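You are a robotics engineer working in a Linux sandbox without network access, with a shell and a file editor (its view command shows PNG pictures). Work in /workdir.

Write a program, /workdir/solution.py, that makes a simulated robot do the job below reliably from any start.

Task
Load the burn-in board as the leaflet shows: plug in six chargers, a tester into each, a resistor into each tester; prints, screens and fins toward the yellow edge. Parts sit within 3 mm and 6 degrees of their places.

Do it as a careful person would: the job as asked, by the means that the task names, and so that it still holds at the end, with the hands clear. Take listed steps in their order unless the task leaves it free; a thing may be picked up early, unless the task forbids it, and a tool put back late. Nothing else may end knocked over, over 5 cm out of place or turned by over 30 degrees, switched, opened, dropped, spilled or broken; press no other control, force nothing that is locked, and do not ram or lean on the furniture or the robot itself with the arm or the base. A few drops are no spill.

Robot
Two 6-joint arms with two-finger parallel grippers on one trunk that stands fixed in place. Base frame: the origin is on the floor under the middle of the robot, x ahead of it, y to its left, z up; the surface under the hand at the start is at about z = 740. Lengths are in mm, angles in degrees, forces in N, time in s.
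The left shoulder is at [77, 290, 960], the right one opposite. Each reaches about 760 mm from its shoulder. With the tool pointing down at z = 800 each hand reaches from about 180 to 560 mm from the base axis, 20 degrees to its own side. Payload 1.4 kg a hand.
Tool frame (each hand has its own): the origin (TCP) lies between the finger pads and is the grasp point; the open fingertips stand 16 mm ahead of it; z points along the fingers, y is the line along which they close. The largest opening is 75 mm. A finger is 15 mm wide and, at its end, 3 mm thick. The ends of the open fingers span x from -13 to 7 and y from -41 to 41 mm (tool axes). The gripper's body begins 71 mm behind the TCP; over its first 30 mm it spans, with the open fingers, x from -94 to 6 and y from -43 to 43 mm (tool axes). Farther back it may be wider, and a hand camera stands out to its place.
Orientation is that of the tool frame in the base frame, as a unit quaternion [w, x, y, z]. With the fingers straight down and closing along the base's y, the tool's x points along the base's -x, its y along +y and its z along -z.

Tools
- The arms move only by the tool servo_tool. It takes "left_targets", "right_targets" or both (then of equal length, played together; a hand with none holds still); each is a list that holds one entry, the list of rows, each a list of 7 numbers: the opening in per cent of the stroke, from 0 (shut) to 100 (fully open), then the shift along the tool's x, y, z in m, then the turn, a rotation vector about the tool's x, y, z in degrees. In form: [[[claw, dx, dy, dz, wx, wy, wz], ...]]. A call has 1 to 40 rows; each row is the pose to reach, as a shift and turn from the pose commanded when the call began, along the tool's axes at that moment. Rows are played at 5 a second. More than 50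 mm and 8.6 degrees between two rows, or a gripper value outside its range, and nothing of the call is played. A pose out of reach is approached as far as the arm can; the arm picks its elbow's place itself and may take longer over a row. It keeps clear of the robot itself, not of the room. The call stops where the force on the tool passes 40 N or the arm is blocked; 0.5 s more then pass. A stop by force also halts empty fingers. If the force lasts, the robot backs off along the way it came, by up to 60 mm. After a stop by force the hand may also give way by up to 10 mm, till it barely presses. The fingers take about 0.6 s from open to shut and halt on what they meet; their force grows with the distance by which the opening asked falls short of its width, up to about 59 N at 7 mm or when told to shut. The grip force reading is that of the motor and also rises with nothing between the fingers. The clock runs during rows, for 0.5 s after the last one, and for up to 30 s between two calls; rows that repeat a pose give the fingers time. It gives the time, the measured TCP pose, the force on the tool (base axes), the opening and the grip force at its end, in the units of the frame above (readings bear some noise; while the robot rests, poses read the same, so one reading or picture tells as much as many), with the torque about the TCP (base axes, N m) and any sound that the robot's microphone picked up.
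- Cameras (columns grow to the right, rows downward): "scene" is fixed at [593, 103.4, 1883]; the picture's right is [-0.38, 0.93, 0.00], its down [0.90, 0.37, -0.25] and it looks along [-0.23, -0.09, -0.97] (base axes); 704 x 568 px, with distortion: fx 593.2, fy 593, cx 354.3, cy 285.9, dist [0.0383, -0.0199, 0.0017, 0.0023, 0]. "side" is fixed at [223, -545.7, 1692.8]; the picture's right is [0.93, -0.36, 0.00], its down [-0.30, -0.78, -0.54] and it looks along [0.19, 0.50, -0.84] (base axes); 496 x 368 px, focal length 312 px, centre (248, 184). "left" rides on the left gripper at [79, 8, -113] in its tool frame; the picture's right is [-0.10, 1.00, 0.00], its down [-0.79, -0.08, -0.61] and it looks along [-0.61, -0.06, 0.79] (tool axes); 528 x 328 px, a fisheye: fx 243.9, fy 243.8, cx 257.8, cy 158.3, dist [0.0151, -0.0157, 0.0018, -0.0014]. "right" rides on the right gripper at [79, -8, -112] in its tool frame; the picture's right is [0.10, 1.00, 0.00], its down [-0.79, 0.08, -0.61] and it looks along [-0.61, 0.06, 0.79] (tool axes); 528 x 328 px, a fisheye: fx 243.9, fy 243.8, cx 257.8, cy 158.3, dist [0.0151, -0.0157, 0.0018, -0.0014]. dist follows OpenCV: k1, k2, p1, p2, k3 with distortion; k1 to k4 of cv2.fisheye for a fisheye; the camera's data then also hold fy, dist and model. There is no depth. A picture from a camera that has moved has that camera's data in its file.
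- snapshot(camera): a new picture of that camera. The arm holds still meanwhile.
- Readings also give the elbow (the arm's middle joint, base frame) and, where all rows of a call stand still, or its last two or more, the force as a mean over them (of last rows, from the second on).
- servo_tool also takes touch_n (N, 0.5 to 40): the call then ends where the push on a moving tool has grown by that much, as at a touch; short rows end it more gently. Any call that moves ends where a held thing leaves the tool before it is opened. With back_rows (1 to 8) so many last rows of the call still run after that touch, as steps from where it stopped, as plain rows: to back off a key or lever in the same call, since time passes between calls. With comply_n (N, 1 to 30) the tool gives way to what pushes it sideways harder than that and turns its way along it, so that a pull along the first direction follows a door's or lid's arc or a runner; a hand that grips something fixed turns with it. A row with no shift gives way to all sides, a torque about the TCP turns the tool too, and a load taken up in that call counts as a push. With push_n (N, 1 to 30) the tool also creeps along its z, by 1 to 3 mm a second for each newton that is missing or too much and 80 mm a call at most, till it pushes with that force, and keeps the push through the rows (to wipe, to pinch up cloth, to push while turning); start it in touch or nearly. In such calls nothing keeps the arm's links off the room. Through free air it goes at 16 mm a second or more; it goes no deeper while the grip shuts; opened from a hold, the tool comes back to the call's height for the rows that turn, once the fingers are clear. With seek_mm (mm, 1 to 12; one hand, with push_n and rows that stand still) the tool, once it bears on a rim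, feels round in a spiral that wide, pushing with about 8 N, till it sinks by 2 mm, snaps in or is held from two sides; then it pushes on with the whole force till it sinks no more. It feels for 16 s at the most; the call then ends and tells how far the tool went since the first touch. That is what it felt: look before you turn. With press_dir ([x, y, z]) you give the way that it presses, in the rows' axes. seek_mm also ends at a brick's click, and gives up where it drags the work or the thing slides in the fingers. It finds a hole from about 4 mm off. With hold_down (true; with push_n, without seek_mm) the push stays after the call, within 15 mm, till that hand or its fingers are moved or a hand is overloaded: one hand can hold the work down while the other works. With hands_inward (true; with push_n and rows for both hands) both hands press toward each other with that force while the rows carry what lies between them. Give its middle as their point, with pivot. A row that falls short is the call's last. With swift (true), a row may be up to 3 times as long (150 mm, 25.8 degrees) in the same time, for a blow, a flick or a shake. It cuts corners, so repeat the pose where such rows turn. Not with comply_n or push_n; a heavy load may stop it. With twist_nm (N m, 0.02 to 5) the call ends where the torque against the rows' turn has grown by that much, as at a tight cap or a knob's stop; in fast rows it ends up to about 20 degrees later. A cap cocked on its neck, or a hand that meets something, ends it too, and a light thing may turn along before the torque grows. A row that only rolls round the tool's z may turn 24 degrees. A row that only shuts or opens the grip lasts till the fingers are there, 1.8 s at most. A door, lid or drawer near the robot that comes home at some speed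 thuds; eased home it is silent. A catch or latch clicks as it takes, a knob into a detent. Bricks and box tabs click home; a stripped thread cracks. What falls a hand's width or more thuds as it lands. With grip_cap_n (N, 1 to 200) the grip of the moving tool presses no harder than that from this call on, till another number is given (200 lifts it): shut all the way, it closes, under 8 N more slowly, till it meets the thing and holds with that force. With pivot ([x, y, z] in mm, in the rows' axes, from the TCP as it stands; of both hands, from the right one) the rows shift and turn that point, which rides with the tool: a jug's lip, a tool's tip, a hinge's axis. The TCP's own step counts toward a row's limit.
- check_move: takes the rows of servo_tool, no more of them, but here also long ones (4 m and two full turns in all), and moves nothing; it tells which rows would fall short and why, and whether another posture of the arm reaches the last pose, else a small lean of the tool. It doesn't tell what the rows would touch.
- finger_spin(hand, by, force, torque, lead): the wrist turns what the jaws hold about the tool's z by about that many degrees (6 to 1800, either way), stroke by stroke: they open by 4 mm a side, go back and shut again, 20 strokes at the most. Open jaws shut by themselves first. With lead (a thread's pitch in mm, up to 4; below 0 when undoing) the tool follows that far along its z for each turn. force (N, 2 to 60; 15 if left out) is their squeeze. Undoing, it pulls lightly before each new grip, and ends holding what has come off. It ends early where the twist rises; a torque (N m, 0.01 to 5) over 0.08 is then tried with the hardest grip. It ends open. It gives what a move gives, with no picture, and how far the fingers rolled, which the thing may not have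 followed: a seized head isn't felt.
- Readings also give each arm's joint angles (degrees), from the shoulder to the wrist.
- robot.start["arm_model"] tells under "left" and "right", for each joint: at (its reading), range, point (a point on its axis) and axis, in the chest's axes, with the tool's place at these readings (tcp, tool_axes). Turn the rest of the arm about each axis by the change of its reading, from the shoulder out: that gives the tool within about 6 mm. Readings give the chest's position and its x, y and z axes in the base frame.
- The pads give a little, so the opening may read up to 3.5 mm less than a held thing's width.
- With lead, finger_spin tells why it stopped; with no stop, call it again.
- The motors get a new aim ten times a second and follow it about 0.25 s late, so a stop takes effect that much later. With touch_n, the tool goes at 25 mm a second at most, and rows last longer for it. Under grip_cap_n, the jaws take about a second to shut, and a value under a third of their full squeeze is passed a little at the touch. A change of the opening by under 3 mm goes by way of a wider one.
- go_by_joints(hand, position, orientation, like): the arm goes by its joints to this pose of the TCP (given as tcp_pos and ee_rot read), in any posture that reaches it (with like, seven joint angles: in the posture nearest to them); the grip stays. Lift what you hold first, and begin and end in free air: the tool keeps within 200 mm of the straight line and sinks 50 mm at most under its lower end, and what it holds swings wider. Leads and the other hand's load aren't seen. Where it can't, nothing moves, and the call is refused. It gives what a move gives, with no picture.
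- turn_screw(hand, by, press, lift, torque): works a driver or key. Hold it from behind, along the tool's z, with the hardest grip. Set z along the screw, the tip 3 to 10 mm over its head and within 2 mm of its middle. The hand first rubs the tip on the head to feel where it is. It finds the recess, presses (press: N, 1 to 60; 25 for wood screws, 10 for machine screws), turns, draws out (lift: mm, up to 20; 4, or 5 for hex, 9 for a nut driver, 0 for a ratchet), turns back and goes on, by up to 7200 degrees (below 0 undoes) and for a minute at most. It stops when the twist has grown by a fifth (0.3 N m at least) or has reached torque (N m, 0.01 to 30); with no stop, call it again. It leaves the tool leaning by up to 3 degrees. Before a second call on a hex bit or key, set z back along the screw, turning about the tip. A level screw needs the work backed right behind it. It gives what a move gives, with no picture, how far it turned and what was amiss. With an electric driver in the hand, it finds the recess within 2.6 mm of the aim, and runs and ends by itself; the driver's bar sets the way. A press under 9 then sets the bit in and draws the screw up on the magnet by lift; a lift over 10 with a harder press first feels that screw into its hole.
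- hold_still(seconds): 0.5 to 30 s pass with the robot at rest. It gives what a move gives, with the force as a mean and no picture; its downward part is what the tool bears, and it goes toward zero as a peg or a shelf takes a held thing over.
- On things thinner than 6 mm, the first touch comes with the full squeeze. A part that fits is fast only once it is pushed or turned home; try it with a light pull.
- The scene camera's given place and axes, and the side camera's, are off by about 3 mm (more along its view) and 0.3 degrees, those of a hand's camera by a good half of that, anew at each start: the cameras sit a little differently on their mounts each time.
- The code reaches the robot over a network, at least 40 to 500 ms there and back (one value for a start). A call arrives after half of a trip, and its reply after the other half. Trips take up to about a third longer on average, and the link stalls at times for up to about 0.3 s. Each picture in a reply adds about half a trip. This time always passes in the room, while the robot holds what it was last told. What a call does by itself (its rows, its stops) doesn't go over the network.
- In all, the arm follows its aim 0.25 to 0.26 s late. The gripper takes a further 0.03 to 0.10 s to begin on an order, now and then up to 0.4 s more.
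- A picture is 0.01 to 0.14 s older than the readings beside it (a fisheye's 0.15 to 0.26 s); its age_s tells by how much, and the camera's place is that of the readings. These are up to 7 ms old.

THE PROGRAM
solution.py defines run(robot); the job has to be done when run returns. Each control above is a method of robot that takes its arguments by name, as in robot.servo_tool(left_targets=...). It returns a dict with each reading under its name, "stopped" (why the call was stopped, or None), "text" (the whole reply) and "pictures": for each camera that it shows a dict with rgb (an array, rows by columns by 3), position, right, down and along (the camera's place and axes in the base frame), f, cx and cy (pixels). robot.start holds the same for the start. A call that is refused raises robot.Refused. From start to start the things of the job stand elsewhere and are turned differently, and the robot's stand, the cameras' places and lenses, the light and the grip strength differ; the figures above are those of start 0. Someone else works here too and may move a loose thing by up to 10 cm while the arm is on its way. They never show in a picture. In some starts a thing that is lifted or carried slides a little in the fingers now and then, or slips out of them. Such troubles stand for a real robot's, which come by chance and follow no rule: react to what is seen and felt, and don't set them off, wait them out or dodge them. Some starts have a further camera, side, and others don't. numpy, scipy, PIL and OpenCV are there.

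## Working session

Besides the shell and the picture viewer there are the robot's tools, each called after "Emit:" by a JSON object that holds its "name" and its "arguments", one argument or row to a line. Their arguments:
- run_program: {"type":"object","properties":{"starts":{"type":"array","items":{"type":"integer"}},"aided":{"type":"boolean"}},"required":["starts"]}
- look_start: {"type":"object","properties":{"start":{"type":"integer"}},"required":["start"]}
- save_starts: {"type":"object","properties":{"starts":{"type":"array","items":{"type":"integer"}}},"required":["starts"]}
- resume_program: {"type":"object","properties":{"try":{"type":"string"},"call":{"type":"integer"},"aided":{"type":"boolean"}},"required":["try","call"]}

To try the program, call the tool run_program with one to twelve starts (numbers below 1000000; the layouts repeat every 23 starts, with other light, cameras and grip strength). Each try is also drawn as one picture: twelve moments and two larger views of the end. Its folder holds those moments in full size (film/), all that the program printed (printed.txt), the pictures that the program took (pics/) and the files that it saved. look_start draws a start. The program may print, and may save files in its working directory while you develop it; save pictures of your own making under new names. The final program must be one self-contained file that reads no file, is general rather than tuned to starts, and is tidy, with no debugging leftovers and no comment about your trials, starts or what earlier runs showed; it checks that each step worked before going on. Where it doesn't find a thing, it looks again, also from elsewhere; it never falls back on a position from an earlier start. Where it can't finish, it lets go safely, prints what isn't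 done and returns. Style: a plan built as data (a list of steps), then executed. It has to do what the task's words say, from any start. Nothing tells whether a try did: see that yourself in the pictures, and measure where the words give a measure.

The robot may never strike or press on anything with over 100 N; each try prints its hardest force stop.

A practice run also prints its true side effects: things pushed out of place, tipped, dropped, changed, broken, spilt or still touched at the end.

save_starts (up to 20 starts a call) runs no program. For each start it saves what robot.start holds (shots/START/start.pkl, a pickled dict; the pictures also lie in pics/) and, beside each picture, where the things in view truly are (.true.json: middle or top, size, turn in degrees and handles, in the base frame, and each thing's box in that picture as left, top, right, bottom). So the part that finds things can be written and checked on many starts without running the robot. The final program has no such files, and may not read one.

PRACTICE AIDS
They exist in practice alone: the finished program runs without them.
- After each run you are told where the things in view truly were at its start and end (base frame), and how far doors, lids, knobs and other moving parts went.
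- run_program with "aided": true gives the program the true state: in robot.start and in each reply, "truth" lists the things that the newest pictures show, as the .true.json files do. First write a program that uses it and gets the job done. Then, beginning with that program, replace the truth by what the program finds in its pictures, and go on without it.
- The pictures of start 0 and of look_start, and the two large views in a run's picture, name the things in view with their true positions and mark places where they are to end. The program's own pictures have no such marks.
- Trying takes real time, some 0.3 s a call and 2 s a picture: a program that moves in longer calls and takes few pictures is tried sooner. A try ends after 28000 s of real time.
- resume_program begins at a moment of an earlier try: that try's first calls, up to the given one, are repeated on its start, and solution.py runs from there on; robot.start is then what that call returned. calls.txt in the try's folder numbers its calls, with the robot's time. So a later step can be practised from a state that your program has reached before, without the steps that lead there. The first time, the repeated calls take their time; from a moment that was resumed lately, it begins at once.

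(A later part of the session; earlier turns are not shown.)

```bash
cd /workdir; cat dev/arm.py
```

```text
# ---------------------------------------------------------------- what is known of the table

PLAY = np.array([0.4, 0.4, 0.1, 0.7, 1.0, 2.0])     # of a part in its seat
CREEP = np.array([0.4, 0.2, 0.4, 0.5, 1.0, 0.5])    # of a part that is held firmly
SLIDE = np.array([5, 0.5, 5, 1, 10, 2.0])           # of a part that slides in the fingers
SHOVE = np.array([5, 5, 3, 3, 3, 6.0])              # of a loose part between two pictures


class Trouble(Exception):
    """A step cannot go on as planned."""


class Lost(Trouble):
    """A station, or the parts given, are not where they were."""


class Slid(Trouble):
    """A part has slid so far in the fingers that the arm can't bring it to its seat."""


class Dropped(Trouble):
    """A part has left the fingers."""


@dataclass(eq=False)
class Place:
    """Where a part rests: in a slot of a station, or loose on the mat, whose frame is the board's."""

    station: str
    pose: np.ndarray
    slot: int = None


def seat(kind, station, slot):
    return Place(station, pose([*SLOTS[station][slot], KINDS[kind].levels[station]]), slot)


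class Part:
    def __init__(self, kind, slot):
        self.kind, self.spec, self.shape = kind, KINDS[kind], SHAPES[kind]
        self.middle, self.tip = self.spec.size[2] / 2 * Z, -self.spec.plug * Z
        self.put(seat(kind, self.spec.tray, slot))

    def put(self, place, lost_at=None):
        """With no place, the part is held, or it went astray at the given point."""
        self.place, self.station, self.lost_at, self.home = place, place and place.station, lost_at, False
        self.play, self.spread = np.zeros(6), PLAY
        if (self.kind, self.station) == ('resistor', 'board'):
            self.spread = PLAY * [2.5, 2, 1, 1.4, 1.4, 1]

    @property
    def pose(self):
        return self.place.pose @ twist(self.play)

    @property
    def stances(self):
        """The poses in which it rests on level ground, with its middle over the origin: on any side but its plug."""
        hull = ConvexHull(self.shape.corners - self.middle).equations
        faces = [hull[(hull[:, :3] @ side / -hull[:, 3]).argmax()] for side in (X, -X, Y, -Y, Z)]
        return [pose(-face[3] * Z, Rotation.align_vectors(-Z, face[:3])[0].as_matrix()) @ pose(-self.middle) for face in faces]


class World:
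    def __init__(self):
        self.stations = {}
        self.parts = [Part(kind, slot) for kind in KINDS for slot in range(6)]

    def on(self, station, slot=None):
        return [part for part in self.parts if part.station == station and slot in (None, part.place.slot)]

    def items(self, station, but=None):
        parts = [(part.shape, part.pose) for part in self.on(station) if part is not but]
        return parts if station == MAT else [(SHAPES[station], np.eye(4))] + parts

    def free_seats(self, part):
        return [seat(part.kind, station, slot) for station in dict.fromkeys([part.spec.shelf, part.spec.tray])
                for slot in range(6) if not self.on(station, slot)]


class Calibration:
    """Learns from the hand's pictures how an arm's true pose differs from its readings (a Kalman filter).

    It holds each joint's error as a linear function of all joints, a further error near the present posture,
    the tool's error, and how each station is shifted from where the scene camera saw it.
    """

    JOINTS, LOCAL, TOOL = slice(0, 42), slice(42, 48), slice(48, 54)
    STATIONS = {name: slice(54 + 6 * k, 60 + 6 * k) for k, name in enumerate(SLOTS)}
    JOINT_SPREAD = np.outer([1.5, 3, 5, 5, 4, 6], [1] + [0.12] * 6).ravel()
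    LOCAL_SPREAD = np.array([0.3, 0.3, 0.4, 0.5, 0.5, 0.5])
    STATION_SPREAD = np.array([6, 6, 0.5, 0.05, 0.05, 1.5])
    NOISE = np.diag([0.01] * 3 + [0.005] * 3)

    def __init__(self, hand):
        self.hand, self.middle = hand, np.array([-15 * SIDE[hand], 35, 0, 25, 0, 0])
        spread = np.r_[self.JOINT_SPREAD, self.LOCAL_SPREAD, 2, 2, 2, 1, 1, 1, np.tile(self.STATION_SPREAD, len(SLOTS))]
        self.x, self.cov, self.last = np.zeros(len(spread)), np.diag(spread ** 2), self.middle

    def terms(self, q):
        return np.append(1, (q - self.middle) / 30)

    def memory(self, q):
        return np.exp(-norm(q - self.last) / 40)

    def offsets(self, q):
        return self.x[self.JOINTS].reshape(6, 7) @ self.terms(q) + self.memory(q) * self.x[self.LOCAL]

    def tool(self, q):
        return forward(self.hand, q + self.offsets(q))[0] @ twist(self.x[self.TOOL])

    def joints(self, T):
        q = true = inverse(self.hand, T @ inv(twist(self.x[self.TOOL])))
        for _ in range(4):
            q = true - self.offsets(q)
        return q

    def shift(self, station):
        return twist(self.x[self.STATIONS[station]])

    def forget(self, station):
        k = self.STATIONS[station]
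        self.x[k] = self.cov[k] = self.cov[:, k] = 0
        self.cov[k, k] = np.diag(self.STATION_SPREAD ** 2)

    def loosen(self, station, spread):
        """Allow that a tray has been moved; the board is bolted down."""
        if station != 'board':
            k = self.STATIONS[station]
            self.cov[k, k] += np.diag(spread) ** 2

    def slopes(self, q, station, frame):
        T, J = forward(self.hand, q + self.offsets(q))
        J = np.vstack([np.radians(T[:3, :3].T @ J[:3]), T[:3, :3].T @ J[3:]])
        H = np.zeros((6, len(self.x)))
        H[:, self.JOINTS], H[:, self.LOCAL], H[:, self.TOOL] = np.kron(J, self.terms(q)), J, np.eye(6)
        H[:, self.STATIONS[station]] = -adjoint(inv(self.tool(q)) @ frame)
        return H

    def arrive(self, q, station, frame):
        """Pass on to a new posture, and tell how unsure the tool's pose in the station is there."""
        self.loosen(station, self.STATION_SPREAD / 10)
        keep = np.ones(len(self.x))
        keep[self.LOCAL] = kept = self.memory(q)
        self.x, self.cov, self.last = keep * self.x, np.outer(keep, keep) * self.cov, q
        self.cov[self.LOCAL, self.LOCAL] += np.diag(self.LOCAL_SPREAD ** 2) * (1.3 - kept ** 2)
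        H = self.slopes(q, station, frame)
        return np.sqrt(np.diag(H @ self.cov @ H.T))

    def learn(self, q, station, frame, seen, cov):
        H, news, noise = self.slopes(q, station, frame), untwist(inv(self.tool(q)) @ frame @ seen), cov + self.NOISE
        if news @ inv(H @ self.cov @ H.T + noise) @ news > 40:
            TRACE('surprise', station, news)
            self.loosen(station, [30, 30, 0, 0, 0, 15])
        gain = self.cov @ H.T @ inv(H @ self.cov @ H.T + noise)
        self.x, self.cov = self.x + gain @ news, self.cov - gain @ H @ self.cov
        self.cov = (self.cov + self.cov.T) / 2


# ---------------------------------------------------------------- one arm

class Arm:
    """Moves an arm to true poses, although its joints are soft and stick: each joint is given an aim of its own."""

    STIFFNESS = np.array([80, 80, 80, 18, 18, 18])    # N m per radian
    SAG = np.array([0, -0.2, -0.2, 0, 0, 0])
    BASE, SHOULDER = np.eye(6)[:2]

    def __init__(self, robot, hand):
        self.robot, self.hand, self.other = robot, hand, None
        self.opening, self.snapped = 75.0, False
        self.take(robot.start)
        self.aim, self.aim_known = self.motors, False
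        self.mount = self.given_mount = inv(self.reading) @ Picture(robot.start['pictures'][hand]).pose
        self.calibration = Calibration(hand)
        self.breakaway = np.full((2, 2), 2.0)    # the lead that frees each of two wrist joints, either way
        self.held = self.held_width = None

    def take(self, reply):
        turn = Rotation.from_quat(np.roll(reply[self.hand + '_ee_rot'], -1))
        self.reading = pose(reply[self.hand + '_tcp_pos'], turn.as_matrix())
        self.width = reply[self.hand + '_grip_width']
        self.snapped |= 'snap' in str(reply.get('heard'))
        TRACE('heard', self, reply)
        return reply

    @property
    def motors(self):
        return inverse(self.hand, self.reading)

    @property
    def q(self):
        """The links' angles: the motors', less the play and the give of the gears."""
        q = self.motors
        lead = self.aim - q
        return q - self.BASE * (0.13 * np.tanh(lead[0] / 0.1) + 0.12 * lead[0]) - self.SHOULDER * 0.07 * lead[1]

    @property
    def slack(self):
        """The aim at which no joint is strained and the base joint rests against one side of its play."""
        q = self.q
        return q + self.BASE * np.copysign(0.42, self.aim[0] - q[0])

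    @property
    def tool(self):
        return self.calibration.tool(self.q)

    def levers(self, point):
        """How far a point of the tool goes for a degree of each joint."""
        J = forward(self.hand, self.q + self.calibration.offsets(self.q))[1]
        return np.radians(J[:3] + np.cross(J[3:].T, self.tool[:3, :3] @ point).T)

    def strain(self, T):
        """How near a pose is to the ends of the arm's reach and joints: 0 is easy, over 1 is too near."""
        q = self.calibration.joints(T)
        elbow = q[2] + min(self.calibration.offsets(q)[2], 0)
        spare = min(*np.delete(q - JOINT_MIN, 2), *(JOINT_MAX - q))
        room = norm((T @ self.mount)[:2, 3] - shoulder(self.hand)[:2])
        return max(0, ((-25 - elbow) / 35) ** 3, 1.25 - spare / 20, (170 - room) / 45)

    @staticmethod
    def friction(q):
        """How far each joint trails its aim."""
        return np.array([0.6, 0.6 + 0.025 * max(q[1], 0), 1.0, 1.3, 1.2, 0.7])

    def check_grip(self):
        if self.held and self.width < self.held_width / 2:
            raise Dropped(f'the {self.held.kind} slipped out')

    def jump(self, q):
        """Command joint angles outright; this also settles what the command is after a stop."""
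        T = forward(self.hand, q)[0]
        turn = np.roll(Rotation.from_matrix(T[:3, :3]).as_quat(), 1)
        try:
            reply = self.take(self.robot.go_by_joints(hand=self.hand, position=T[:3, 3].tolist(), orientation=turn.tolist()))
        except self.robot.Refused:
            TRACE('REFUSED')
            return
        self.aim, self.aim_known = (self.motors, False) if reply['stopped'] else (q, True)

    def play(self, aims):
        """Play joint aims as rows; tell whether all were reached."""
        if not self.aim_known:
            self.jump(self.aim)
        aims, path = np.clip(aims, JOINT_MIN, JOINT_MAX), [forward(self.hand, self.aim)[0]]
        for q in aims:
            path += between(path[-1], forward(self.hand, q)[0], 45, 7.5)
        for first in range(1, len(path), 40):
            shifts = [untwist(inv(path[first - 1]) @ T) / np.repeat([1000, 1], 3) for T in path[first:first + 40]]
            rows = [[float(self.opening / 0.75), *shift.tolist()] for shift in shifts]
            reply = self.take(self.robot.servo_tool(**{self.hand + '_targets': [rows]}))
            if reply['stopped'] or 'out of reach' in reply['text']:
                TRACE('STOP', reply['stopped'] or reply['text'].split('out of reach')[1][:130])
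                for arm in (self, self.other):
                    arm.take(reply)
                    arm.aim, arm.aim_known = arm.motors, False
                self.check_grip()
                return False
        self.aim = aims[-1]
        return True

    def move(self, *goals, step=35):
        """Go straight through true poses, each joint's aim leading by as much as its friction holds it back."""
        T, last, aims = self.tool, self.q, []
        lean = np.sign(self.aim[0] - last[0])
        for goal in goals:
            way = between(T, goal, step, 5)
            for T in way:
                q = self.calibration.joints(T)
                sense = np.clip((q - last) * len(way) / 0.3, -1, 1)
                lean = np.sign(sense[0]) if abs(sense[0]) > 0.3 else lean
                sense[0] = lean * max(abs(sense[0]), 0.7)
                aims += list(np.linspace(last, q, 2 + int(abs(q - last).max() / 8))[1:] + self.SAG + self.friction(q) * sense)
                last = q
        return self.play(aims + aims[-1:] * 2)

    def crossing(self, start, goal):
        """Poses on the line between two, turned the way that keeps the wrist within its range."""
        ends = self.calibration.joints(start), self.calibration.joints(goal)
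        n = 2 + int(abs(ends[1] - ends[0])[3:].max() / 45)
        points, postures = np.linspace(start[:3, 3], goal[:3, 3], n), np.linspace(*ends, n)
        return [start] + [pose(p, self.calibration.tool(q)[:3, :3]) for p, q in zip(points, postures)][1:-1] + [goal]

    def reach(self, goal, step=10):
        """Go up or down to a pose, stopping rather short of it, and make up the height with the shoulder."""
        sense = np.sign(goal[2, 3] - self.tool[2, 3])
        self.move(up(2 - 2 * sense) @ goal, step=step)
        for _ in range(3):
            short = goal[2, 3] - self.tool[2, 3]
            if short * sense < 2.5 + sense:
                break
            self.play([self.aim + self.SHOULDER * np.clip(short, -8, 15) / self.levers(np.zeros(3))[2, 1]] * 2)

    def nudge(self, point, target, way, tolerance, pulses=8):
        """Pulse the wrist until a point of the tool lies on the line through the target along the given way."""
        flat = np.c_[np.eye(2), -way[:2] / way[2]]
        for _ in range(pulses):
            miss = flat @ (target - apply(self.tool, point))
            if norm(miss) < tolerance:
                break
            levers, slack = flat @ self.levers(point)[:, 3:5], self.slack
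            wanted = np.clip(inv(levers) @ miss, -2, 2)
            wanted *= abs(wanted) * norm(levers, axis=0) > 0.6 * tolerance
            case = [0, 1], (wanted > 0).astype(int)
            pulse = np.sign(wanted) * self.breakaway[case] + 1.1 * wanted + 0.5 * np.tanh(wanted / 0.6)
            self.play([slack + np.r_[0, 0, 0, turn, 0] for turn in (pulse, wanted, wanted)])
            got = inv(levers) @ (miss - flat @ (target - apply(self.tool, point)))
            short = (wanted - got) * np.sign(wanted) / (abs(wanted) + abs(got) + 0.1)
            self.breakaway[case] = np.clip(self.breakaway[case] + 0.4 * short, 1.2, 3.2)

    def bearing(self, point, force):
        """How far the joints' aims must lead for a point of the tool to bear down with this force."""
        return np.degrees(np.degrees(-self.levers(point)[2]) * force / 1000 / self.STIFFNESS)

    def land(self, point, sink):
        """Lower a point of the tool by about so many mm with the shoulder alone, and bear down lightly."""
        q = self.slack
        lowered = self.SHOULDER * (self.friction(q)[1] - sink / self.levers(point)[2, 1])
        self.play([q + lowered * k for k in (0.7, 0.85, 1, 1.1)]
                  + [q + lowered + self.bearing(point, force) for force in (3, 4.2, 5, 5)])

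    def press(self, point, force):
        """Bear down for a second, and ease off."""
        self.play([self.slack + self.bearing(point, force * k) for k in (0.6, 0.85, 1, 1, 1, 1, 1, 1, 0.05, 0.05)])

    def relax(self):
        self.play([self.slack])

    def fingers(self, opening):
        self.opening = min(opening, 75)
        self.play([self.slack] * 4)


class Hand(Arm):
    """An arm with its camera, which tells where the tool is among the things and how a part lies in the fingers."""

    def __init__(self, robot, hand, world):
        super().__init__(robot, hand)
        self.world = world
        self.grip = self.load = None    # the held part's pose in the tool: as it came to lie, and as last seen

    def frame(self, station):
        station = 'board' if station == MAT else station
        return self.world.stations[station] @ self.calibration.shift(station)

    def where(self, thing):
        """The pose of a part or a place, as this arm reckons it."""
        return self.frame(thing.station) @ thing.pose

    def things(self, first=MAT, but=None):
        """All that stands on the table, beginning with one station."""
        return [item for station in dict.fromkeys([first, *self.world.stations, MAT])
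                for item in moved(self.frame(station), self.world.items(station, but))]

    def scene(self, first, tool):
        """All that the camera may see with the tool at this pose: the gripper, its load, one station, the rest."""
        own = [(gripper(self.width), np.eye(4))] + ([(self.held.shape, self.load)] if self.held else [])
        return moved(inv(self.mount), own + moved(inv(tool), self.things(first)))

    def picture(self):
        """A picture taken after the arm has come to rest."""
        for _ in range(3):
            pic, before = Picture(self.robot.snapshot(camera=self.hand)['pictures'][self.hand]), self.reading
            self.reading = pic.pose @ inv(self.given_mount)
            if norm((self.reading - before)[:3, 3]) < 1.5:
                break
        return pic

    def find_fingers(self):
        """Learn from the fingers' edges how the camera sits on its mount."""
        T = inv(self.mount)
        spread = [1.5, 1.5, 2.5, 0.2, 0.2, 0.2]
        fit, T = fit_item(self.picture(), [(gripper(self.width), T)], 0, np.eye(4), T, spread, (6, 4, 2))
        TRACE('fingers', fit.x.round(1), round(fit.share, 2))
        if fit.share > 0.5:
            self.mount = inv(T)

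    def fit_station(self, pic, station, tool, wanted):
        """Fit the tool's pose in a station: first with its parts as last seen, then with each part free in its seat."""
        parts = self.world.on(station)
        plays = np.ravel([part.play for part in parts])

        def place(x):
            blocks = (x if len(x) > 6 else np.r_[x, plays]).reshape(-1, 6)
            T, placed = inv(tool @ twist(blocks[0])), []
            for k, local in enumerate([np.eye(4)] + [part.place.pose @ twist(b) for part, b in zip(parts, blocks[1:])]):
                slopes = np.eye(6, len(x), 6 * k)
                slopes[:, :6] = -adjoint(inv(T @ local))
                placed.append((inv(self.mount) @ T @ local, slopes))
            return placed

        items, spread = self.scene(station, self.frame(station) @ tool), [8, 8, 8, 3, 3, 3]
        rigid = fit_edges(pic, items, wanted, place, spread, (6, 3))
        spread = np.concatenate([spread] + [part.spread for part in parts])
        return fit_edges(pic, items, wanted, place, spread, (2.5, 1.5), np.r_[rigid.x, plays])

    def locate(self, pic, station, widenings=(0, 1, 3, 6), least=0):
        """Learn where the tool is in a station, searching ever more widely; return the parts that don't show."""
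        q, frame, parts = self.q, self.frame(station), self.world.on(station)
        doubt = self.calibration.arrive(q, station, frame)
        expected, best = inv(frame) @ self.tool, None
        wanted = np.arange(1 + len(parts)) + (2 if self.held else 1)
        for widen in widenings:
            tool, wide = expected, (min(doubt[:3].max(), 10) + 2 * widen, min(doubt[3:].max(), 4) + widen / 2)
            for spread in (wide, (3, 1.5)) if widen else ():
                items = self.scene(station, frame @ tool)
                tool = tool @ inv(fit_colours(pic, items, wanted, inv(self.mount), np.repeat(spread, 3)))
            fit = self.fit_station(pic, station, tool, wanted)
            TRACE('look', self, pic, station, tool, fit, widen)
            tool = tool @ twist(fit.x[:6])
            likely = (abs(untwist(inv(expected) @ tool)) < 3 * doubt + np.repeat([14, 6], 3)).all()
            if likely and fit.share > 0.55 and fit.worth > (best.worth if best else least):
                best, seen = fit, tool
                missing = [part for part, good, count in zip(parts, fit.good[1:], fit.count[1:])
                           if count > 25 and good < 0.3 * count]
                enough = 0.8 if doubt.max() > 5 and not widen else 0.68
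                if fit.good[0] >= 0.6 * fit.count[0] and fit.share > enough and (widen or not missing):
                    break
        if not best:
            raise Lost()
        self.calibration.learn(q, station, frame, seen, best.cov[:6, :6])
        for part, play in zip(parts, best.x[6:].reshape(-1, 6)):
            if part not in missing:
                part.play = play
        return missing

    def take_bearings(self, pic):
        """Away from the stations, learn where the tool is from those that show well."""
        for station in self.world.stations:
            edges = apply(inv(self.tool @ self.mount) @ self.frame(station), SHAPES[station].edges['point'])
            if pic.shows(edges).mean() > 0.5:
                with suppress(Lost):
                    self.locate(pic, station, (0, 1), 25)

    def view(self):
        """A new picture, posed as this arm reckons, and all that should show in it."""
        pic = self.picture()
        self.take_bearings(pic)
        pic.pose = self.tool @ self.mount
        return pic, self.scene(MAT, self.tool)

    def track_load(self, pic):
        """Find the held part anew, since it may have slid in the fingers."""
        items, frame = self.scene(MAT, self.tool), inv(self.mount)
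        fit, load = fit_item(pic, items, 1, frame, self.grip, CREEP, (1.5, 1.5))
        if fit.share < 0.66 or (abs(fit.x) > 1.5 * CREEP).any():
            for start in (self.load, fit_colours(pic, items, [1], frame, SLIDE) @ self.load):
                slid, grip = fit_item(pic, items, 1, frame, start, SLIDE, (3, 2, 1.5))
                TRACE('slid?', round(fit.share, 2), round(slid.share, 2), untwist(grip @ inv(self.grip)))
                if slid.share > fit.share + 0.05:
                    fit, load, self.grip = slid, grip, grip
        TRACE('load', fit)
        if fit.share < 0.35:
            raise Trouble(f'the {self.held.kind} does not show between the fingers')
        self.load = load

    def track_loose(self, pic, part):
        """Find a loose part anew, and tell whether it is there."""
        frame = pose(apply(self.where(part), part.middle))
        local, items = inv(frame) @ self.where(part), self.scene(MAT, self.tool)
        seen_from = inv(self.tool @ self.mount) @ frame
        items.insert(1, items.pop(1 + self.world.on(MAT).index(part)))
        starts = local, fit_colours(pic, items, [1], seen_from, SHOVE) @ local
        fit, local = max((fit_item(pic, items, 1, seen_from, start, SHOVE, (4, 2.5, 1.5)) for start in starts),
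                         key=lambda found: found[0].worth)
        TRACE('loose', self, pic, part, fit, frame @ local)
        if fit.share > 0.45:
            part.put(Place(MAT, inv(self.frame(MAT)) @ frame @ local))
        return fit.share > 0.45

    def look(self, station, part=None):
        """Learn from a new picture where the tool, its load and a part to be picked are; return the parts that don't show."""
        self.check_grip()
        pic = self.picture()
        if station == MAT:
            self.take_bearings(pic)
            missing = [part] if part and not self.track_loose(pic, part) else []
        else:
            missing = self.locate(pic, station)
        if self.held:
            self.track_load(pic)
        return missing
```

```bash
cd /workdir; cat dev/job.py
```

```text
# ---------------------------------------------------------------- choosing grasps and ways

PITCHES = np.arange(18, 64, 3)


@dataclass
class Carry:
    """One arm takes a part, with the tool at a pose in the part's frame, and brings it to a place."""

    cost: float
    arm: Hand
    part: Part
    grasp: np.ndarray
    place: Place


def easiest(carries):
    return min(carries, key=lambda carry: carry.cost)


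def pitched(pitch, turn=0):
    """The tool's orientation: pointing down, then pitched forward, then turned about the vertical."""
    return rot(turn * Z) @ rot(-pitch * Y) @ DOWN


def opening_for(part, grasp):
    return abs(grasp[:3, 1]).round() @ part.spec.size + part.spec.room


def awkwardness(arm, tool, opening, obstacles):
    """How awkward a pose of the tool is, for the arm's joints or for want of room: 0 is easy, over 1 is too much."""
    strain = arm.strain(tool)
    if strain > 3:
        return strain
    points = outline(opening)
    body, tips = apply(tool, points[points[:, 2] < -30]), apply(tool, points[points[:, 2] >= -30])
    room = min(clearance(body, obstacles), body[:, 2].min() - TABLE_Z)
    return max(strain, arm.strain(up(40) @ tool), 1.1 - room / 15, (2 - clearance(tips, obstacles)) / 3)


def grasp_costs(arm, part, place, grasps):
    """How awkward it is to handle a part at a place with each of these grasps."""
    T, obstacles = arm.where(place), arm.things(but=part)
    return np.array([awkwardness(arm, tool, opening_for(part, grasp), obstacles) + 2 * tool[2, 1] ** 2
                     if tool[2, 2] < -0.4 and abs(tool[2, 1]) < 0.65 else np.inf for grasp, tool in zip(grasps, T @ grasps)])


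def route(arms, parts, goal):
    """The easiest carry of a seated part toward a socket: straight there, or to a seat where the other arm takes over."""
    grasps, carries = np.array([pose(parts[0].spec.hold, pitched(pitch)) for pitch in PITCHES]), []
    shelves = [place for place in arms[0].world.free_seats(parts[0]) if place.station == parts[0].spec.shelf]

    def leg(arm, part, source, place):
        costs = np.maximum(*[grasp_costs(arm, part, end, grasps) for end in (source, place)]) + ((PITCHES - 30) / 40) ** 2
        return Carry(costs.min(), arm, part, grasps[costs.argmin()], place)

    for part, arm in product(parts, arms):
        carries.append(leg(arm, part, part.place, goal))
        for shelf in shelves if carries[-1].cost > 0.6 else ():
            carry = leg(arm, part, part.place, shelf)
            cost = max(carry.cost, leg(arm.other, part, shelf, goal).cost)
            carries.append(replace(carry, cost=max(cost + 0.1, 0.6 + 0.1 * cost)))
    return easiest(carries)


def places_on_mat(arm, part):
    """A part on each of its faces and turned every way, at a clear spot before each arm and one between them."""
    obstacles, places = arm.things(but=part), []
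    for liked in ([370, -270, TABLE_Z], [320, 0, TABLE_Z], [370, 270, TABLE_Z]):
        shift = max(product(range(-60, 41, 20), range(-150, 151, 30), [0]),
                    key=lambda shift: min(clearance(np.add([liked], shift), obstacles), 100) - 0.3 * norm(shift))
        places += [Place(MAT, inv(arm.frame(MAT)) @ pose(np.add(liked, shift), rot(turn * Z)) @ T)
                   for T in part.stances for turn in range(0, 360, 30)]
    return places


def regrasp(arms, part):
    """The first of the easiest carries that bring a loose part into a seat, if need be by way of its other faces."""
    grasps = np.array([pose(part.middle, pitched(pitch, turn)) @ up(part.spec.size[0] / 2 - 18.5)
                       for turn in range(0, 360, 90) for pitch in range(-180, 180, 5)])
    places = [part.place] + arms[0].world.free_seats(part) + places_on_mat(arms[0], part)
    costs = np.array([np.concatenate([grasp_costs(arm, part, place, grasps) for arm in arms]) for place in places])
    first, others = np.split(costs + 3 * costs ** 4, [1])
    to_go = np.array([np.inf if place.station == MAT else 0 for place in places[1:]])
    for _ in range(5):
        onward = (others + to_go[:, None]).min(0) + 1.5
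        to_go = np.minimum(to_go, (others + onward).min(1))
    hold = (first + onward).argmin()
    place = 1 + (others[:, hold] + to_go).argmin()
    TRACE('regrasp', (first + onward).min().round(2), costs[[0, place], hold])
    return Carry(costs[[0, place], hold].max(), arms[hold // len(grasps)], part, grasps[hold % len(grasps)], places[place])


def gate(arm, T, margin=30):
    """The easiest pose at travelling height from which the hand points at what lies under a working pose."""
    points, obstacles, gates = outline(round(arm.width)), arm.things(), []
    tallest = max(apply(where, shape.corners)[:, 2].max() for shape, where in obstacles)
    rise = tallest + margin + (arm.held.spec.hold[2] + arm.held.spec.plug if arm.held else 25) - T[2, 3]
    if rise < 10:
        return up(max(rise, 0)) @ T
    across = unit(np.cross(Z, T[:3, 3] - shoulder(arm.hand)))
    axis = T[:3, 1] if T[:3, 1] @ across > 0.55 else across
    for lean, swing in product(range(-56, 41, 8), (0, -20, 20)):
        R = rot(swing * Z) @ rot(lean * axis) @ T[:3, :3]
        if R[2, 2] < -0.45:
            G = pose(T[:3, 3] - 30 * Z + R[:, 2] * (rise + 30) / R[2, 2], R)
            room = clearance(np.vstack([apply(way, points) for way in between(T, G, 25, 90)]), obstacles)
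            steep = np.cross(axis, R[:, 2])[2] > -0.1
            cost = arm.strain(G) + max(1 - room / 15, 0) + max(3.4 - G[0, 3] / 100, 0) + 0.7 * steep
            gates.append((cost + (lean / 70) ** 2 + (swing / 40) ** 2, G))
    return min(gates, key=lambda found: found[0])[1]


def vantage(arm, spot, turn):
    """An easy pose from which the camera sees a spot from near by, and from one side."""
    out, obstacles = spot - shoulder(arm.hand), arm.things()
    turn += np.degrees(np.arctan2(out[1], out[0]))
    tools = [(height / 200 + (pitch / 60) ** 2, pose(spot + height * Z, pitched(pitch, turn)) @ up(-30))
             for height in range(45, 170, 20) for pitch in range(0, 61, 10)]
    return min(tools, key=lambda found: found[0] + awkwardness(arm, up(-15) @ found[1], 75, obstacles) ** 2)[1]


# ---------------------------------------------------------------- handling

def rest(arm):
    return pose([310, 450 * SIDE[arm.hand], 980], pitched(15))


def fly(arm, goal):
    if not any(arm.move(*arm.crossing(gate(arm, arm.tool), goal)) for _ in range(2)):
        raise Trouble(f'the {arm.hand} arm is held up on its way')


def park(arm):
    if norm((arm.tool - rest(arm))[:3, 3]) > 70:
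        fly(arm, rest(arm))


def travel(arm, goal):
    park(arm.other)
    fly(arm, goal)


def approach(arm, station, goal, opening=0, part=None, limit=np.inf):
    """Come down to a pose over a station, looking on the way that all is where it should be."""
    travel(arm, gate(arm, goal()))
    arm.opening = opening
    for legs in range(len(between(arm.tool, goal(), 130, 90)), -1, -1):
        missing = arm.look(station, part)
        if missing:
            raise Lost(*missing)
        if arm.strain(goal()) > limit:
            raise Slid(f'the {arm.held.kind} has slid in the fingers')
        if legs:
            arm.move(arm.tool @ twist(untwist(inv(arm.tool) @ goal()) / legs))


def way_out(arm, part, tool):
    """The shift, up along the fingers' faces, that takes the tool's fingertips clear of a part between them."""
    rise = apply(arm.where(part), part.shape.corners)[:, 2].max() + 25 - tool[2, 3]
    way = Z - tool[2, 1] * tool[:3, 1]
    return way * max(rise, 42) / way[2]


def pick(arm, part, grasp):
    station, opening, tcp = part.station, opening_for(part, grasp), np.zeros(3)

    def goal():
        return arm.where(part) @ grasp

    def above():
        return pose(way_out(arm, part, goal())) @ goal()

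    approach(arm, station, above, opening, part)
    TRACE('at', arm, 'above', above)
    if norm((arm.tool - above())[:2, 3]) > 7 or abs(untwist(arm.tool @ inv(above()))[3:]).max() > 3:
        arm.move(above())
        arm.look(station, part)
    arm.nudge(tcp, goal()[:3, 3], way_out(arm, part, goal()), 3.5)
    arm.reach(goal(), step=12)
    if part in arm.look(station, part) or norm((arm.tool - goal())[:3, 3]) > 9:
        TRACE('at', arm, 'down', goal)
        raise Lost(part)
    TRACE('at', arm, 'down', goal)
    arm.nudge(tcp, goal()[:3, 3], Z, 1.2)
    arm.fingers(0)
    if not 0.62 < arm.width / (opening - part.spec.room) < 1.12:
        TRACE('width', arm.width)
        raise Lost(part)
    arm.look(station, part)
    TRACE('at', arm, 'shut', goal)
    arm.grip = arm.load = inv(arm.tool) @ arm.where(part)
    arm.held, arm.held_width = part, arm.width
    part.put(None)
    TRACE('picked', arm)
    arm.reach(up(part.spec.plug + 25) @ arm.tool)


def release(arm, place):
    part, arm.held = arm.held, None
    part.put(place)
    arm.fingers(arm.held_width + part.spec.room - 1.5)
    arm.reach(pose(way_out(arm, part, arm.tool)) @ arm.tool, step=12)


def lay(arm, place, limit=np.inf):
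    """Set the held part down on the mat."""
    part = arm.held

    def goal():
        return arm.where(place) @ inv(arm.load)

    def miss():
        return apply(inv(arm.frame(MAT)) @ arm.tool @ arm.load, part.middle) - apply(place.pose, part.middle)

    approach(arm, MAT, lambda: up(35) @ goal(), limit=limit)
    arm.reach(up(2) @ goal())
    TRACE('at', arm, 'over', goal)
    arm.land(apply(arm.load, part.middle), miss()[2] + 5)
    TRACE('at', arm, 'laid', goal)
    release(arm, Place(MAT, pose(miss() * [1, 1, 0]) @ place.pose))
    if arm.look(MAT, part):
        raise Lost(part)


class Plugging:
    """Brings the held part's plug into a seat: lightly, or pressed home."""

    OFFSETS = (0, 0, 0.8, -0.8, 0, 1.5, -1.5, 2.3, -2.3, 0)

    def __init__(self, arm, place, home):
        self.arm, self.part, self.place, self.home = arm, arm.held, place, home

    def mouth(self):
        below = sorted(self.arm.world.on(self.place.station, self.place.slot), key=lambda part: part.pose[2, 3])
        return self.arm.where(below[-1]) @ up(below[-1].spec.size[2]) if below else self.arm.where(self.place)

    def tip(self):
        return apply(self.arm.load, self.part.tip)

    def way(self):
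        """The way that the plug goes when the shoulder alone lifts it by a mm."""
        way = self.arm.levers(self.tip())[:, 1]
        return way / way[2]

    def hover(self):
        return pose(4 * self.way()) @ self.mouth() @ pose(-self.part.tip) @ inv(self.arm.load)

    def miss(self):
        return untwist(inv(self.mouth()) @ self.arm.tool @ self.arm.load @ pose(self.part.tip))

    def aim(self, offset):
        """Hold the plug just over the mouth, offset in the direction that the camera judges least well."""
        arm = self.arm
        for _ in range(5):
            miss = self.miss()
            if not 1.2 < miss[2] < 8.5 or norm(miss[:2]) > 8 or abs(miss[3:]).max() > 2.5:
                if miss[2] < 14:
                    arm.reach(up(18 - miss[2]) @ arm.tool)
                    arm.move(up(16) @ self.hover())
                arm.reach(self.hover(), step=5)
            aside = offset * np.cross(arm.tool[:3, 1], Z)
            arm.nudge(self.tip(), self.mouth()[:3, 3] + aside, self.way(), 0.45)
            arm.look(self.place.station)
            gap = apply(arm.tool, self.tip()) - self.mouth()[:3, 3] - aside
            TRACE('at', arm, 'hover', np.r_[(gap - self.way() * gap[2])[:2], self.miss()[2:]])
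            if norm(gap - self.way() * gap[2]) < 0.7 and abs(self.miss()[3:]).max() < 3:
                break

    def enter(self):
        """Lower the plug, press it if it has found the mouth, and tell whether it is in."""
        arm, spec = self.arm, self.part.spec
        arm.land(arm.load[:3, 3], max(self.miss()[2], 0) + 2)
        arm.look(self.place.station)
        miss = self.miss()
        TRACE('at', arm, 'landed', miss)
        if miss[2] > (-1.5 if norm(miss[:2]) < 2 else -4.5):
            return False
        for force in spec.forces if self.home else (8,):
            if arm.snapped or force > 21 and self.miss()[2] > -3:
                break
            arm.press(arm.load[:3, 3], force)
            TRACE('at', arm, f'press {force}', self.miss())
        arm.relax()
        arm.look(self.place.station)
        TRACE('at', arm, 'seated', self.miss() - np.r_[self.part.tip, 0, 0, 0])
        return arm.snapped or self.miss()[2] < (0.8 - spec.plug if self.home else -3.5)

    def let_go(self):
        """Set the part straight and release it; one that has not snapped in may stand proud of its seat."""
        arm, part, place = self.arm, self.part, self.place
        if self.home:
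            arm.nudge(apply(arm.load, 17 * Z), apply(arm.where(place), 17 * Z), Z, 1.8, pulses=2)
        proud = (inv(arm.where(place)) @ arm.tool @ arm.load)[2, 3]
        release(arm, place)
        part.home = self.home
        if not arm.snapped:
            part.play[2], part.spread = proud, PLAY + [0, 0, 10, 0, 0, 0]
        if part in arm.look(place.station):
            raise Lost(part)
        if not arm.snapped:
            if part.play[2] > 1.5:
                part.place = replace(place, pose=place.pose @ up(part.play[2]))
            part.play[2], part.spread = 0, PLAY
        TRACE('play', part.play, part.place.pose[2, 3].round(1), 'snapped' if arm.snapped else 'NO SNAP' * self.home)

    def run(self, limit=np.inf):
        approach(self.arm, self.place.station, lambda: up(20) @ self.hover(), limit=limit)
        self.arm.snapped = False
        for offset in self.OFFSETS:
            self.aim(offset)
            if self.enter():
                return self.let_go()
            TRACE('AGAIN')
            self.arm.reach(up(18 - self.miss()[2]) @ self.arm.tool)
        raise Trouble(f'the {self.part.kind} does not enter')


# ---------------------------------------------------------------- the job

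class Job:
    def __init__(self, robot):
        self.robot, self.world = robot, World()
        self.arms = left, right = [Hand(robot, hand, self.world) for hand in SIDE]
        left.other, right.other = right, left

    def overview(self):
        return Picture(self.robot.snapshot(camera='scene')['pictures']['scene'])

    def survey(self, names):
        pic = self.overview()
        for name in names:
            self.world.stations[name], cost = find_on_table(pic, self.world.items(name))
            TRACE('found', name, untwist(self.world.stations[name])[[0, 1, 5]], cost)
            for arm in self.arms:
                arm.calibration.forget(name)

    def prepare(self):
        for arm in self.arms:
            arm.jump(inverse(arm.hand, rest(arm)))
            arm.find_fingers()
        self.survey(SLOTS)

    def calibrate(self, hand, kind, sockets):
        """Look at the nearest tray and along the board, so that the arm's errors are known before it touches anything."""
        arm, spec = self.arms[list(SIDE).index(hand)], KINDS[kind]
        part, grasps = self.world.on(spec.tray)[1], np.array([pose(spec.hold + 35 * Z, pitched(p)) for p in PITCHES])
        for place, liked in zip([part.place] * 2 + [seat('charger', 'board', k) for k in sockets], (20, 42, 28, 44)):
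            costs = grasp_costs(arm, part, place, grasps) + ((PITCHES - liked) / 40) ** 2
            travel(arm, gate(arm, arm.where(place) @ grasps[costs.argmin()], 45))
            arm.look(place.station)

    def find_again(self, arm):
        TRACE('LOST')
        if not arm.held and arm.opening == 0:
            arm.fingers(arm.width + 14)
        arm.reach(up(45) @ arm.tool, step=12)
        park(arm)
        self.survey([name for name in SLOTS if name != 'board'])

    def next_carry(self, kind, socket):
        waiting = [part for part in self.world.parts if part.kind == kind and part.station in SLOTS and not part.home]
        if not waiting:
            raise Trouble(f'no {kind} is left')
        waiting = [part for part in waiting if part.station != part.spec.tray] or waiting
        front = min(part.place.pose[0, 3] for part in waiting)
        waiting = [part for part in waiting if part.place.pose[0, 3] == front]
        waiting = [part for part in waiting if kind == 'tester' and part.place.slot == socket] or waiting
        return route(self.arms, waiting, seat(kind, 'board', socket))

    def load(self, kind, socket):
        if sum(part.home for part in self.world.on('board', socket)) != list(KINDS).index(kind):
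            raise Trouble(f'nothing to plug the {kind} into')
        for attempt in range(8):
            carry = self.next_carry(kind, socket)
            TRACE('route', carry)
            pick(carry.arm, carry.part, carry.grasp)
            Plugging(carry.arm, carry.place, (carry.place.station, carry.place.slot) == ('board', socket)).run(max(1, carry.cost + 0.3))
            if carry.part.home:
                return


PLAN = ([('charger', socket) for socket in (5, 4, 3, 2, 1, 0)] + [('tester', socket) for socket in range(6)]
        + [('resistor', socket) for socket in range(6)])
```

```bash
cd /workdir; cat dev/exp.py; cat dev/d1.py; cat dev/an.sh; ls dev runs | head -100 | tr '\n' ' '
```

```text
import copy, time, pickle
np.set_printoptions(suppress=True,linewidth=220,precision=2)
class Stream:
    def __init__(s,name): s.name=name
    def append(s,x):
        with open(s.name,'ab') as f: pickle.dump(x,f)
def stream(run,name):
    out=[]
    with open(f'/workdir/runs/{run}/{name}.pkl','rb') as f:
        try:
            while 1: out.append(pickle.load(f))
        except EOFError: return out
LOG=Stream('log.pkl'); LOOKS=Stream('looks.pkl'); VIEWS=Stream('views.pkl'); DEV=dict(on=False,edges=None,drop=None,rows=None)
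class Spy:
    def __init__(s, robot): s.r=robot; s.start=robot.start; s.Refused=robot.Refused; s.n=0; s.truth=None
    def __getattr__(s, name):
        def f(**kw):
            slip=False
            if name=='servo_tool' and DEV['rows'] is not None:
                (key,(rows,)),=kw.items(); k=DEV['rows']; DEV['rows']-=len(rows)
                if DEV['rows']<0:
                    DEV['rows']=None; slip=True; rows=(rows+rows[-1:]*4)[:k+3]
                    kw={key:[[r if i<k else [DEV['open']]+r[1:] for i,r in enumerate(rows)]]}
            r=getattr(s.r,name)(**kw); s.n+=1; s.truth=r.get('truth',s.truth)
            if slip:
                r=s.r.servo_tool(**{key:[[[DEV['open']]+[0]*6]*2]}); s.n+=1
                r=dict(r,stopped='the held thing left the tool (test)'); r[key.replace('targets','grip_width')]=0
            LOG.append((s.n,name,kw,{k:v for k,v in r.items() if k!='pictures'})); return r
        return f
def freeze(a):
    d={k:v for k,v in a.__dict__.items() if k not in('robot','world','calibration','held','other')}
    return copy.deepcopy(dict(d=d,cal=a.calibration.__dict__,held=a.world.parts.index(a.held) if a.held else None,stations=a.world.stations,
        parts=[{k:(v.__dict__ if k=='place' and v else v) for k,v in p.__dict__.items() if k not in('spec','shape')} for p in a.world.parts]))
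def thaw(s,robot=None,world=None):
    a=Hand.__new__(Hand); s=copy.deepcopy(s); a.__dict__.update(s['d']); a.robot=robot
    a.calibration=Calibration(a.hand); a.calibration.__dict__.update(s['cal'])
    a.world=world or World(); a.world.stations=s['stations']
    for p,d in zip(a.world.parts,s['parts']):
        p.__dict__.update(d)
        if 'seat' in d: p.place=p.station and Place(p.station,p.__dict__.pop('seat'),p.slot)
        elif p.place: p.place=Place(**p.place)
    if 'width' not in s['d']: a.width=a.held_width=a.reply[a.hand+'_grip_width']
    a.held=None if s['held'] is None else a.world.parts[s['held']]
    return a
def packed(pic): return dict(pic.data,rgb=cv2.imencode('.png',np.asarray(pic.data['rgb'],np.uint8))[1])
def picture(l):
    d=l['pic']; return Picture(d if np.ndim(d['rgb'])==3 else dict(d,rgb=cv2.imdecode(d['rgb'],1)))
def stance(T):
    k=abs(T[2,:3]).argmax(); name=[['F','B'],['S','S'],['H','U']][k][int(T[2,k]>0)]; v=-T[:3,2] if k<2 else -T[:3,0]
    return f'{name} tilt {np.degrees(np.arccos(min(abs(T[2,k]),1))):.0f} yaw {np.degrees(np.arctan2(v[1],v[0])):.0f} at {apply(T,[0,0,17]).round(1)}'
def TRACE(what,*a):
    if what=='picture': a[0].data=a[1]; return
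    if what=='edges': DEV['edges']=a; return
    if what=='heard': a[0].reply={k:v for k,v in a[1].items() if k not in('pictures','truth')}
    if not DEV['on']: return
    if what=='look':
        arm,pic,station,tool,fit,widen=a
        LOOKS.append(dict(n=arm.robot.n,state=freeze(arm),pic=packed(pic),station=station,tool=tool,x=fit.x,share=fit.share))
        print(f'  #{arm.robot.n} look',arm.hand[0],station,'w',widen,'share %.2f/%d'%(fit.share,fit.count.sum()),untwist(inv(inv(arm.frame(station))@arm.tool)@tool@twist(fit.x[:6])).round(1),(fit.good/np.maximum(fit.count,1)).round(1))
    elif what=='loose':
        arm,pic,part,fit,T=a
        LOOKS.append(dict(n=arm.robot.n,state=freeze(arm),pic=packed(pic),station=MAT,part=arm.world.parts.index(part),T=T,share=fit.share))
        print(f'  #{arm.robot.n} loose %.2f/%d'%(fit.share,fit.count.sum()),stance(T))
    elif what=='load': print('    load %.2f'%a[0].share,a[0].x.round(1))
    elif what=='at':
        arm,name,v=a
        if callable(v): v=np.r_[(arm.tool-v())[:3,3],untwist(arm.tool@inv(v()))[3:]]
        print(f'#{arm.robot.n}',name,np.round(v,1),'F',np.array(arm.reply[arm.hand+'_ft_force']),'w',arm.width,arm.reply.get('heard',''))
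    elif what=='route':
        c=a[0]; print('route %.2f'%c.cost,c.arm.hand,'z',c.grasp[:3,2],'y',c.grasp[:3,1].round(),c.part.station,c.part.place and c.part.place.slot,'->',c.place.station,c.place.slot,stance(c.arm.where(c.place)) if c.place.station==MAT else '')
    elif what=='step': checkpoint('s%d'%a[0].robot.n,a[0]); print('STEP',*a[1:])
    elif what=='heard':
        if a[1].get('heard') and 'snap' not in str(a[1]['heard']): print(f'#{a[0].robot.n} HEARD',a[1]['heard'])
    elif what=='picked':
        if DEV['drop'] is not None: DEV.update(rows=DEV['drop'],drop=None,open=(a[0].width+7)/.75)
    elif what=='dropped':
        job,arm=a; print('DROPPED',arm.hand,arm.tool[:3,3]); checkpoint('d%d'%arm.robot.n,job)
    else: print(what,*a)
def checkpoint(name,job):
    extra={k:v for k,v in job.__dict__.items() if k not in('robot','arms','world')}
    pickle.dump(dict(arms=[freeze(a) for a in job.arms],extra=dict(job=extra)),open(name+'.ck','wb')); print('CHECKPOINT',name)
def restore(path,robot):
    d=pickle.load(open('/workdir/runs/'+path+'.ck','rb')); w=World(); arms=[thaw(s,robot,w) for s in d['arms']]
    job=Job.__new__(Job); job.robot,job.world,job.arms=robot,w,arms; arms[0].other,arms[1].other=arms[::-1]
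    job.__dict__.update(d['extra'].get('job',{}))
    return job
def run(robot):
    DEV['on']=True
    try: main(Spy(robot))
    finally: print(' '*2500)
def main(robot):
    job=Job(robot); job.prepare(); things=lambda: robot.truth['things'] if isinstance(robot.truth,dict) else robot.truth
    known=np.array([t['centre'] for t in things()])
    job.calibrate('right','resistor',(5,3)); job.calibrate('left','charger',(0,2))
    rng=np.random.default_rng(int(abs(robot.start['left_tcp_pos'][0])*10))
    for kind,socket in [('charger',1),('tester',int(rng.integers(6))),('resistor',4),('charger',1),('resistor',4),('tester',int(rng.integers(6))),('charger',2)]:
      try:
        c=job.next_carry(kind,socket); TRACE('route',c); arm=c.arm
        DEV['drop']=int(rng.integers(7,21))
        try:
            pick(arm,c.part,c.grasp); Plugging(arm,c.place,False).run()
        except Dropped:
            c.part.put(None,apply(arm.tool@arm.load,c.part.middle)); arm.held=None; arm.opening=DEV['open']*.75; TRACE('dropped',job,arm)
        else: DEV['rows']=None; break
        arm.reach(up(30)@arm.tool); arm.opening=75
        park(arm); pic=job.overview()
        items=[i for s,T in job.world.stations.items() for i in moved(inv(pic.pose)@T,job.world.items(s))]
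        spots=[s for s in odd_spots(pic,items,c.part.lost_at) if all(norm(s-g)>30 for g in DEV.setdefault('gone',[]))]
        rec=dict(kind=kind,part=job.world.parts.index(c.part),scene=packed(pic),truth=things(),lost_at=c.part.lost_at,views=[],state=freeze(arm))
        rec['new']=new=[t for t in things() if kind in t['name'] and norm(known-t['centre'],axis=1).min()>4]
        known=np.array([t['centre'] for t in things()])
        print('TRUE',[(t['centre'],t['yaw'],t['tilt']) for t in new])
        if new: spots=[s for s in spots if norm((s-new[0]['centre'])[:2])<35] or [np.r_[new[0]['centre'][:2],760]]
        if not spots: continue
        rec['spot']=spot=spots[0]; DEV['gone'].append(spot)
        arm=min(job.arms,key=lambda a:norm(spot-shoulder(a.hand))); arm.opening=75
        travel(arm,gate(arm,vantage(arm,spot,-25)))
        for turn in (-25,25):
            arm.move(vantage(arm,spot,turn))
            v=arm.view(); rec['views'].append(dict(pic=packed(v[0]),state=freeze(arm),n=robot.n))
        VIEWS.append(rec)
      except Trouble as t:
        print('TROUBLE',repr(t)); DEV['rows']=None
        if arm.held: break
        for p in t.args:
            if isinstance(p,Part): p.put(None)
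        job.find_again(arm)
    print('ALL DONE')
for d in /workdir/runs/$1_start*; do echo "== $(basename $d)"; awk '/^STEP/{s=$2 $3} /^ *#[0-9]+/{n=$1} /STOP|SLID|REFUSED|LOST|AGAIN|DROPPED|TROUBLE|NO SNAP|HEARD|surprise|ALL DONE|Error|not done/{t=$0; sub(/stopped in row/,"",t); sub(/; the commanded.*/,"",t); sub(/ *$/,"",t); printf "%s%s %s | ", (s!=ls?"\n  " s " ":""), n, substr(t,1,70); ls=s}' $d/printed.txt | cut -c1-${2:-420}; echo; done
dev: an.sh arm.py ba.py base.py c.py c2.py c3.py chk.py d1.py e1.py e2.py e3.py e4.py e5.py e6.py e7.py e8.py e9.py exp.py f1.py f10.py f2.py f3.py f4.py f5.py f6.py f7.py f8.py f9.py full.py g1.py g2.py g3.py g4.py g5.py geo.py job.py k1.py k2.py k3.py kin.py lib.py m.py m2.py mk.sh p1.py plot.py pr.py r1.py s1.py s2.py sl.py st.sh stat.py t1.py t2.py t3.py v.py vis.py w1.py w2.py w2.sh w3.py w4.py w5.py  runs: 003_start10 004_start0 005_start0 006_start0 007_start0 008_start0 009_start0 010_start0 010_start1 011_start0 011_start1 012_start0 012_start1 012_start2 012_start3 013_start0 013_start1 013_start2 014_start0 014_start2 015_start0 015_start1 015_start2 016_start10 016_start11 016_start12 016_start2 016_start20 016_start3 016_start4 016_start5 016_start6 
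```

```bash
cd /workdir; cat dev/w2.sh; echo ---; cat dev/w2.py; echo ---; cat dev/w3.py; echo ---; cat dev/w4.py; echo ---; cat dev/lib.py; echo ---; cat dev/st.sh; cat dev/chk.py; ls runs | tail -40 | tr '\n' ' '
```

```text
export OMP_NUM_THREADS=1 OPENBLAS_NUM_THREADS=1; python3 dev/w2.py $* | sort -n | sed 's/  */ /g; s/ yaw [-0-9]*//; s/ tilt//; s/\[.* \(-*[0-9]*\)\.\]/z\1/; s/ [0-9]*s$//' | paste -d'|' - - - -
---
from lib import *
import sys,glob
R=[(d[5:],r) for d in sorted(glob.glob('runs/019_start*')) for r in stream(d[5:],'views')]
def views(r):
    out=[]
    for v in r['views']:
        a=thaw(v['state']); pic=picture(v); pic.pose=a.tool@a.mount; out.append((pic,a.scene(MAT,a.tool)))
    return a,out
def one(k):
    r=R[k][1]; a,V=views(r); p=a.world.parts[r['part']]; t=time.process_time()
    T,g,sh=PoseSearch(V,p.shape,p.middle,r['spot']).run()
    n=r['new'][0] if r['new'] else None
    e=n and (apply(T,[0,0,16.3 if p.kind=='charger' else 17.5])-n['centre']).round(0)
    print(k,p.kind[0],'%.0f %.2f'%(g,sh),stance(T).split(' at')[0],e,n and round(np.degrees(np.arccos(T[2,2]))-n['tilt']),'%.0fs'%(time.process_time()-t),flush=True)
    return T
if __name__=='__main__':
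    from multiprocessing import Pool
    ks=[int(a) for a in sys.argv[1:]] or range(len(R))
    Ts=Pool(2).map(one,ks,1)
    if len(ks)==len(R): pickle.dump(Ts,open('tmp/Ts.pkl','wb'))
    ims=[]
    for k,T in zip(ks,Ts):
        r=R[k][1]; a,V=views(r); p=a.world.parts[r['part']]; pic,items=V[0]
        u=pic.project(apply(inv(pic.pose)@T,[0,0,17])); uv=u+np.stack(np.meshgrid(*[np.arange(50,-50,-1.1)]*2),-1)
        m=pic.cast(items+[(p.shape,inv(pic.pose)@T)],pic.rays(uv))[1].reshape(91,91,3)
        im=(255*(np.hstack([sample(pic.rgb,uv),m])[...,::-1].clip(0,255)/255)**.7).astype(np.uint8).copy(); cv2.putText(im,str(k),(3,14),0,.5,(0,0,255)); ims.append(im)
    sheet(ims,8)
---
from w2 import *
Ts=pickle.load(open('tmp/Ts.pkl','rb')); ims=[]
for k in map(int,sys.argv[1:]):
    r=R[k][1]; a,V=views(r); p=a.world.parts[r['part']]; T=Ts[k]
    for pic,items in V:
        f,_=fit_item(pic,[items[0],(p.shape,T),*items[1:]],1,inv(pic.pose)@T,np.eye(4),[1,1,1,1,1,1],(2,1.5))
        u=pic.project(apply(inv(pic.pose)@T,[0,0,17])).astype(int)
        im=draw(pic,[DEV['edges']],3,np.r_[u-58,u+58]); cv2.putText(im,'%d %.2f'%(k,f.share),(3,14),0,.5,(255,255,255)); ims.append(im)
sheet(ims,4)
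---
from w2 import *
ims=[]
for k in map(int,sys.argv[1:]):
    r=R[k][1]; a,V=views(r)
    for pic,items in V:
        T=pickle.load(open('tmp/Ts.pkl','rb'))[k]
        c=np.array(r['new'][0]['centre'])+[-8,0,0] if k==29 else apply(T,[0,0,17])
        u=pic.project(apply(inv(pic.pose),c)).astype(int)
        ims.append(draw(pic,None,4,np.r_[u-[58,45],u+[58,45]]))
sheet(ims,3)
---
import os
_d=os.path.dirname(__file__)
for _f in ['base.py','kin.py','vis.py','geo.py','arm.py','job.py','exp.py']: exec(compile(open(os.path.join(_d,_f)).read(),_f,'exec'))
def draw(pic,r,z=3,crop=None,flip=True):
    im=cv2.resize((255*(pic.rgb[...,::-1].clip(0,255)/255.)**.7).astype(np.uint8),None,fx=z,fy=z,interpolation=cv2.INTER_CUBIC)
    for P,miss,worth in r or ():
        for u,m,w in zip(pic.project(P),miss,worth):
            cv2.circle(im,tuple((16*((u+.5)*z-.5)).round().astype(int)),12+2*z,(0,255,0) if w>0 and abs(m)<.4 else (0,255,255) if w>0 and abs(m)<.8 else (0,0,255),-1,cv2.LINE_AA,4)
    if crop is not None:
        c=np.array(crop,int)*z+600; im=cv2.copyMakeBorder(im,600,600,600,600,0)[c[1]:c[3],c[0]:c[2]]
    return im[::-1,::-1].copy() if flip else im.copy()
def sheet(ims,n,name='tmp/a.png'):
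    ims=list(ims)
    while len(ims)%n: ims.append(ims[0]*0)
    cv2.imwrite(name,np.vstack([np.hstack(ims[i:i+n]) for i in range(0,len(ims),n)]))
---
# usage: st.sh run kind socket [lines]
awk -v k="$2" -v s="$3" '/^STEP/{on=(index($2,k) && $3==s")")} on' /workdir/runs/$1/printed.txt | grep -vE "^ +(load|pulse|#)|^CHECK|^slid" | sed 's/stopped in row//; s/; the commanded.*//; s/  */ /g' | cut -c1-110 | head -${4:-40}
import dis,builtins,runpy,types,sys,re
f=sys.argv[1]; g=runpy.run_path(f); src=open(f).read(); attrs=set(); stored=set()
def walk(c):
    for i in dis.get_instructions(c):
        if i.opname=='LOAD_GLOBAL' and i.argval not in g and not hasattr(builtins,i.argval): print('UNDEFINED',i.argval,c.co_name,i.positions.lineno)
        if i.opname in('STORE_ATTR','STORE_NAME'): stored.add(i.argval)
    for k in c.co_consts:
        if isinstance(k,types.CodeType): walk(k)
walk(compile(src,f,'exec'))
for o,a in set(re.findall(r'\b(self|arm|other|part|job|world|calibration|spec|step|pic)\.(\w+)',src)):
    if a not in stored and not re.search(r'\b'+a+r'(=|: )',src) and not a.startswith('_'): print('ATTR?',o,a)
013_start2 014_start0 014_start2 015_start0 015_start1 015_start2 016_start10 016_start11 016_start12 016_start2 016_start20 016_start3 016_start4 016_start5 016_start6 016_start7 016_start8 016_start9 017_start13 017_start14 017_start15 017_start16 017_start17 017_start18 017_start19 017_start21 017_start22 017_start4 017_start8 017_start9 018_start1 018_start4 019_start0 019_start12 019_start16 019_start18 019_start22 019_start3 019_start6 019_start9 
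```

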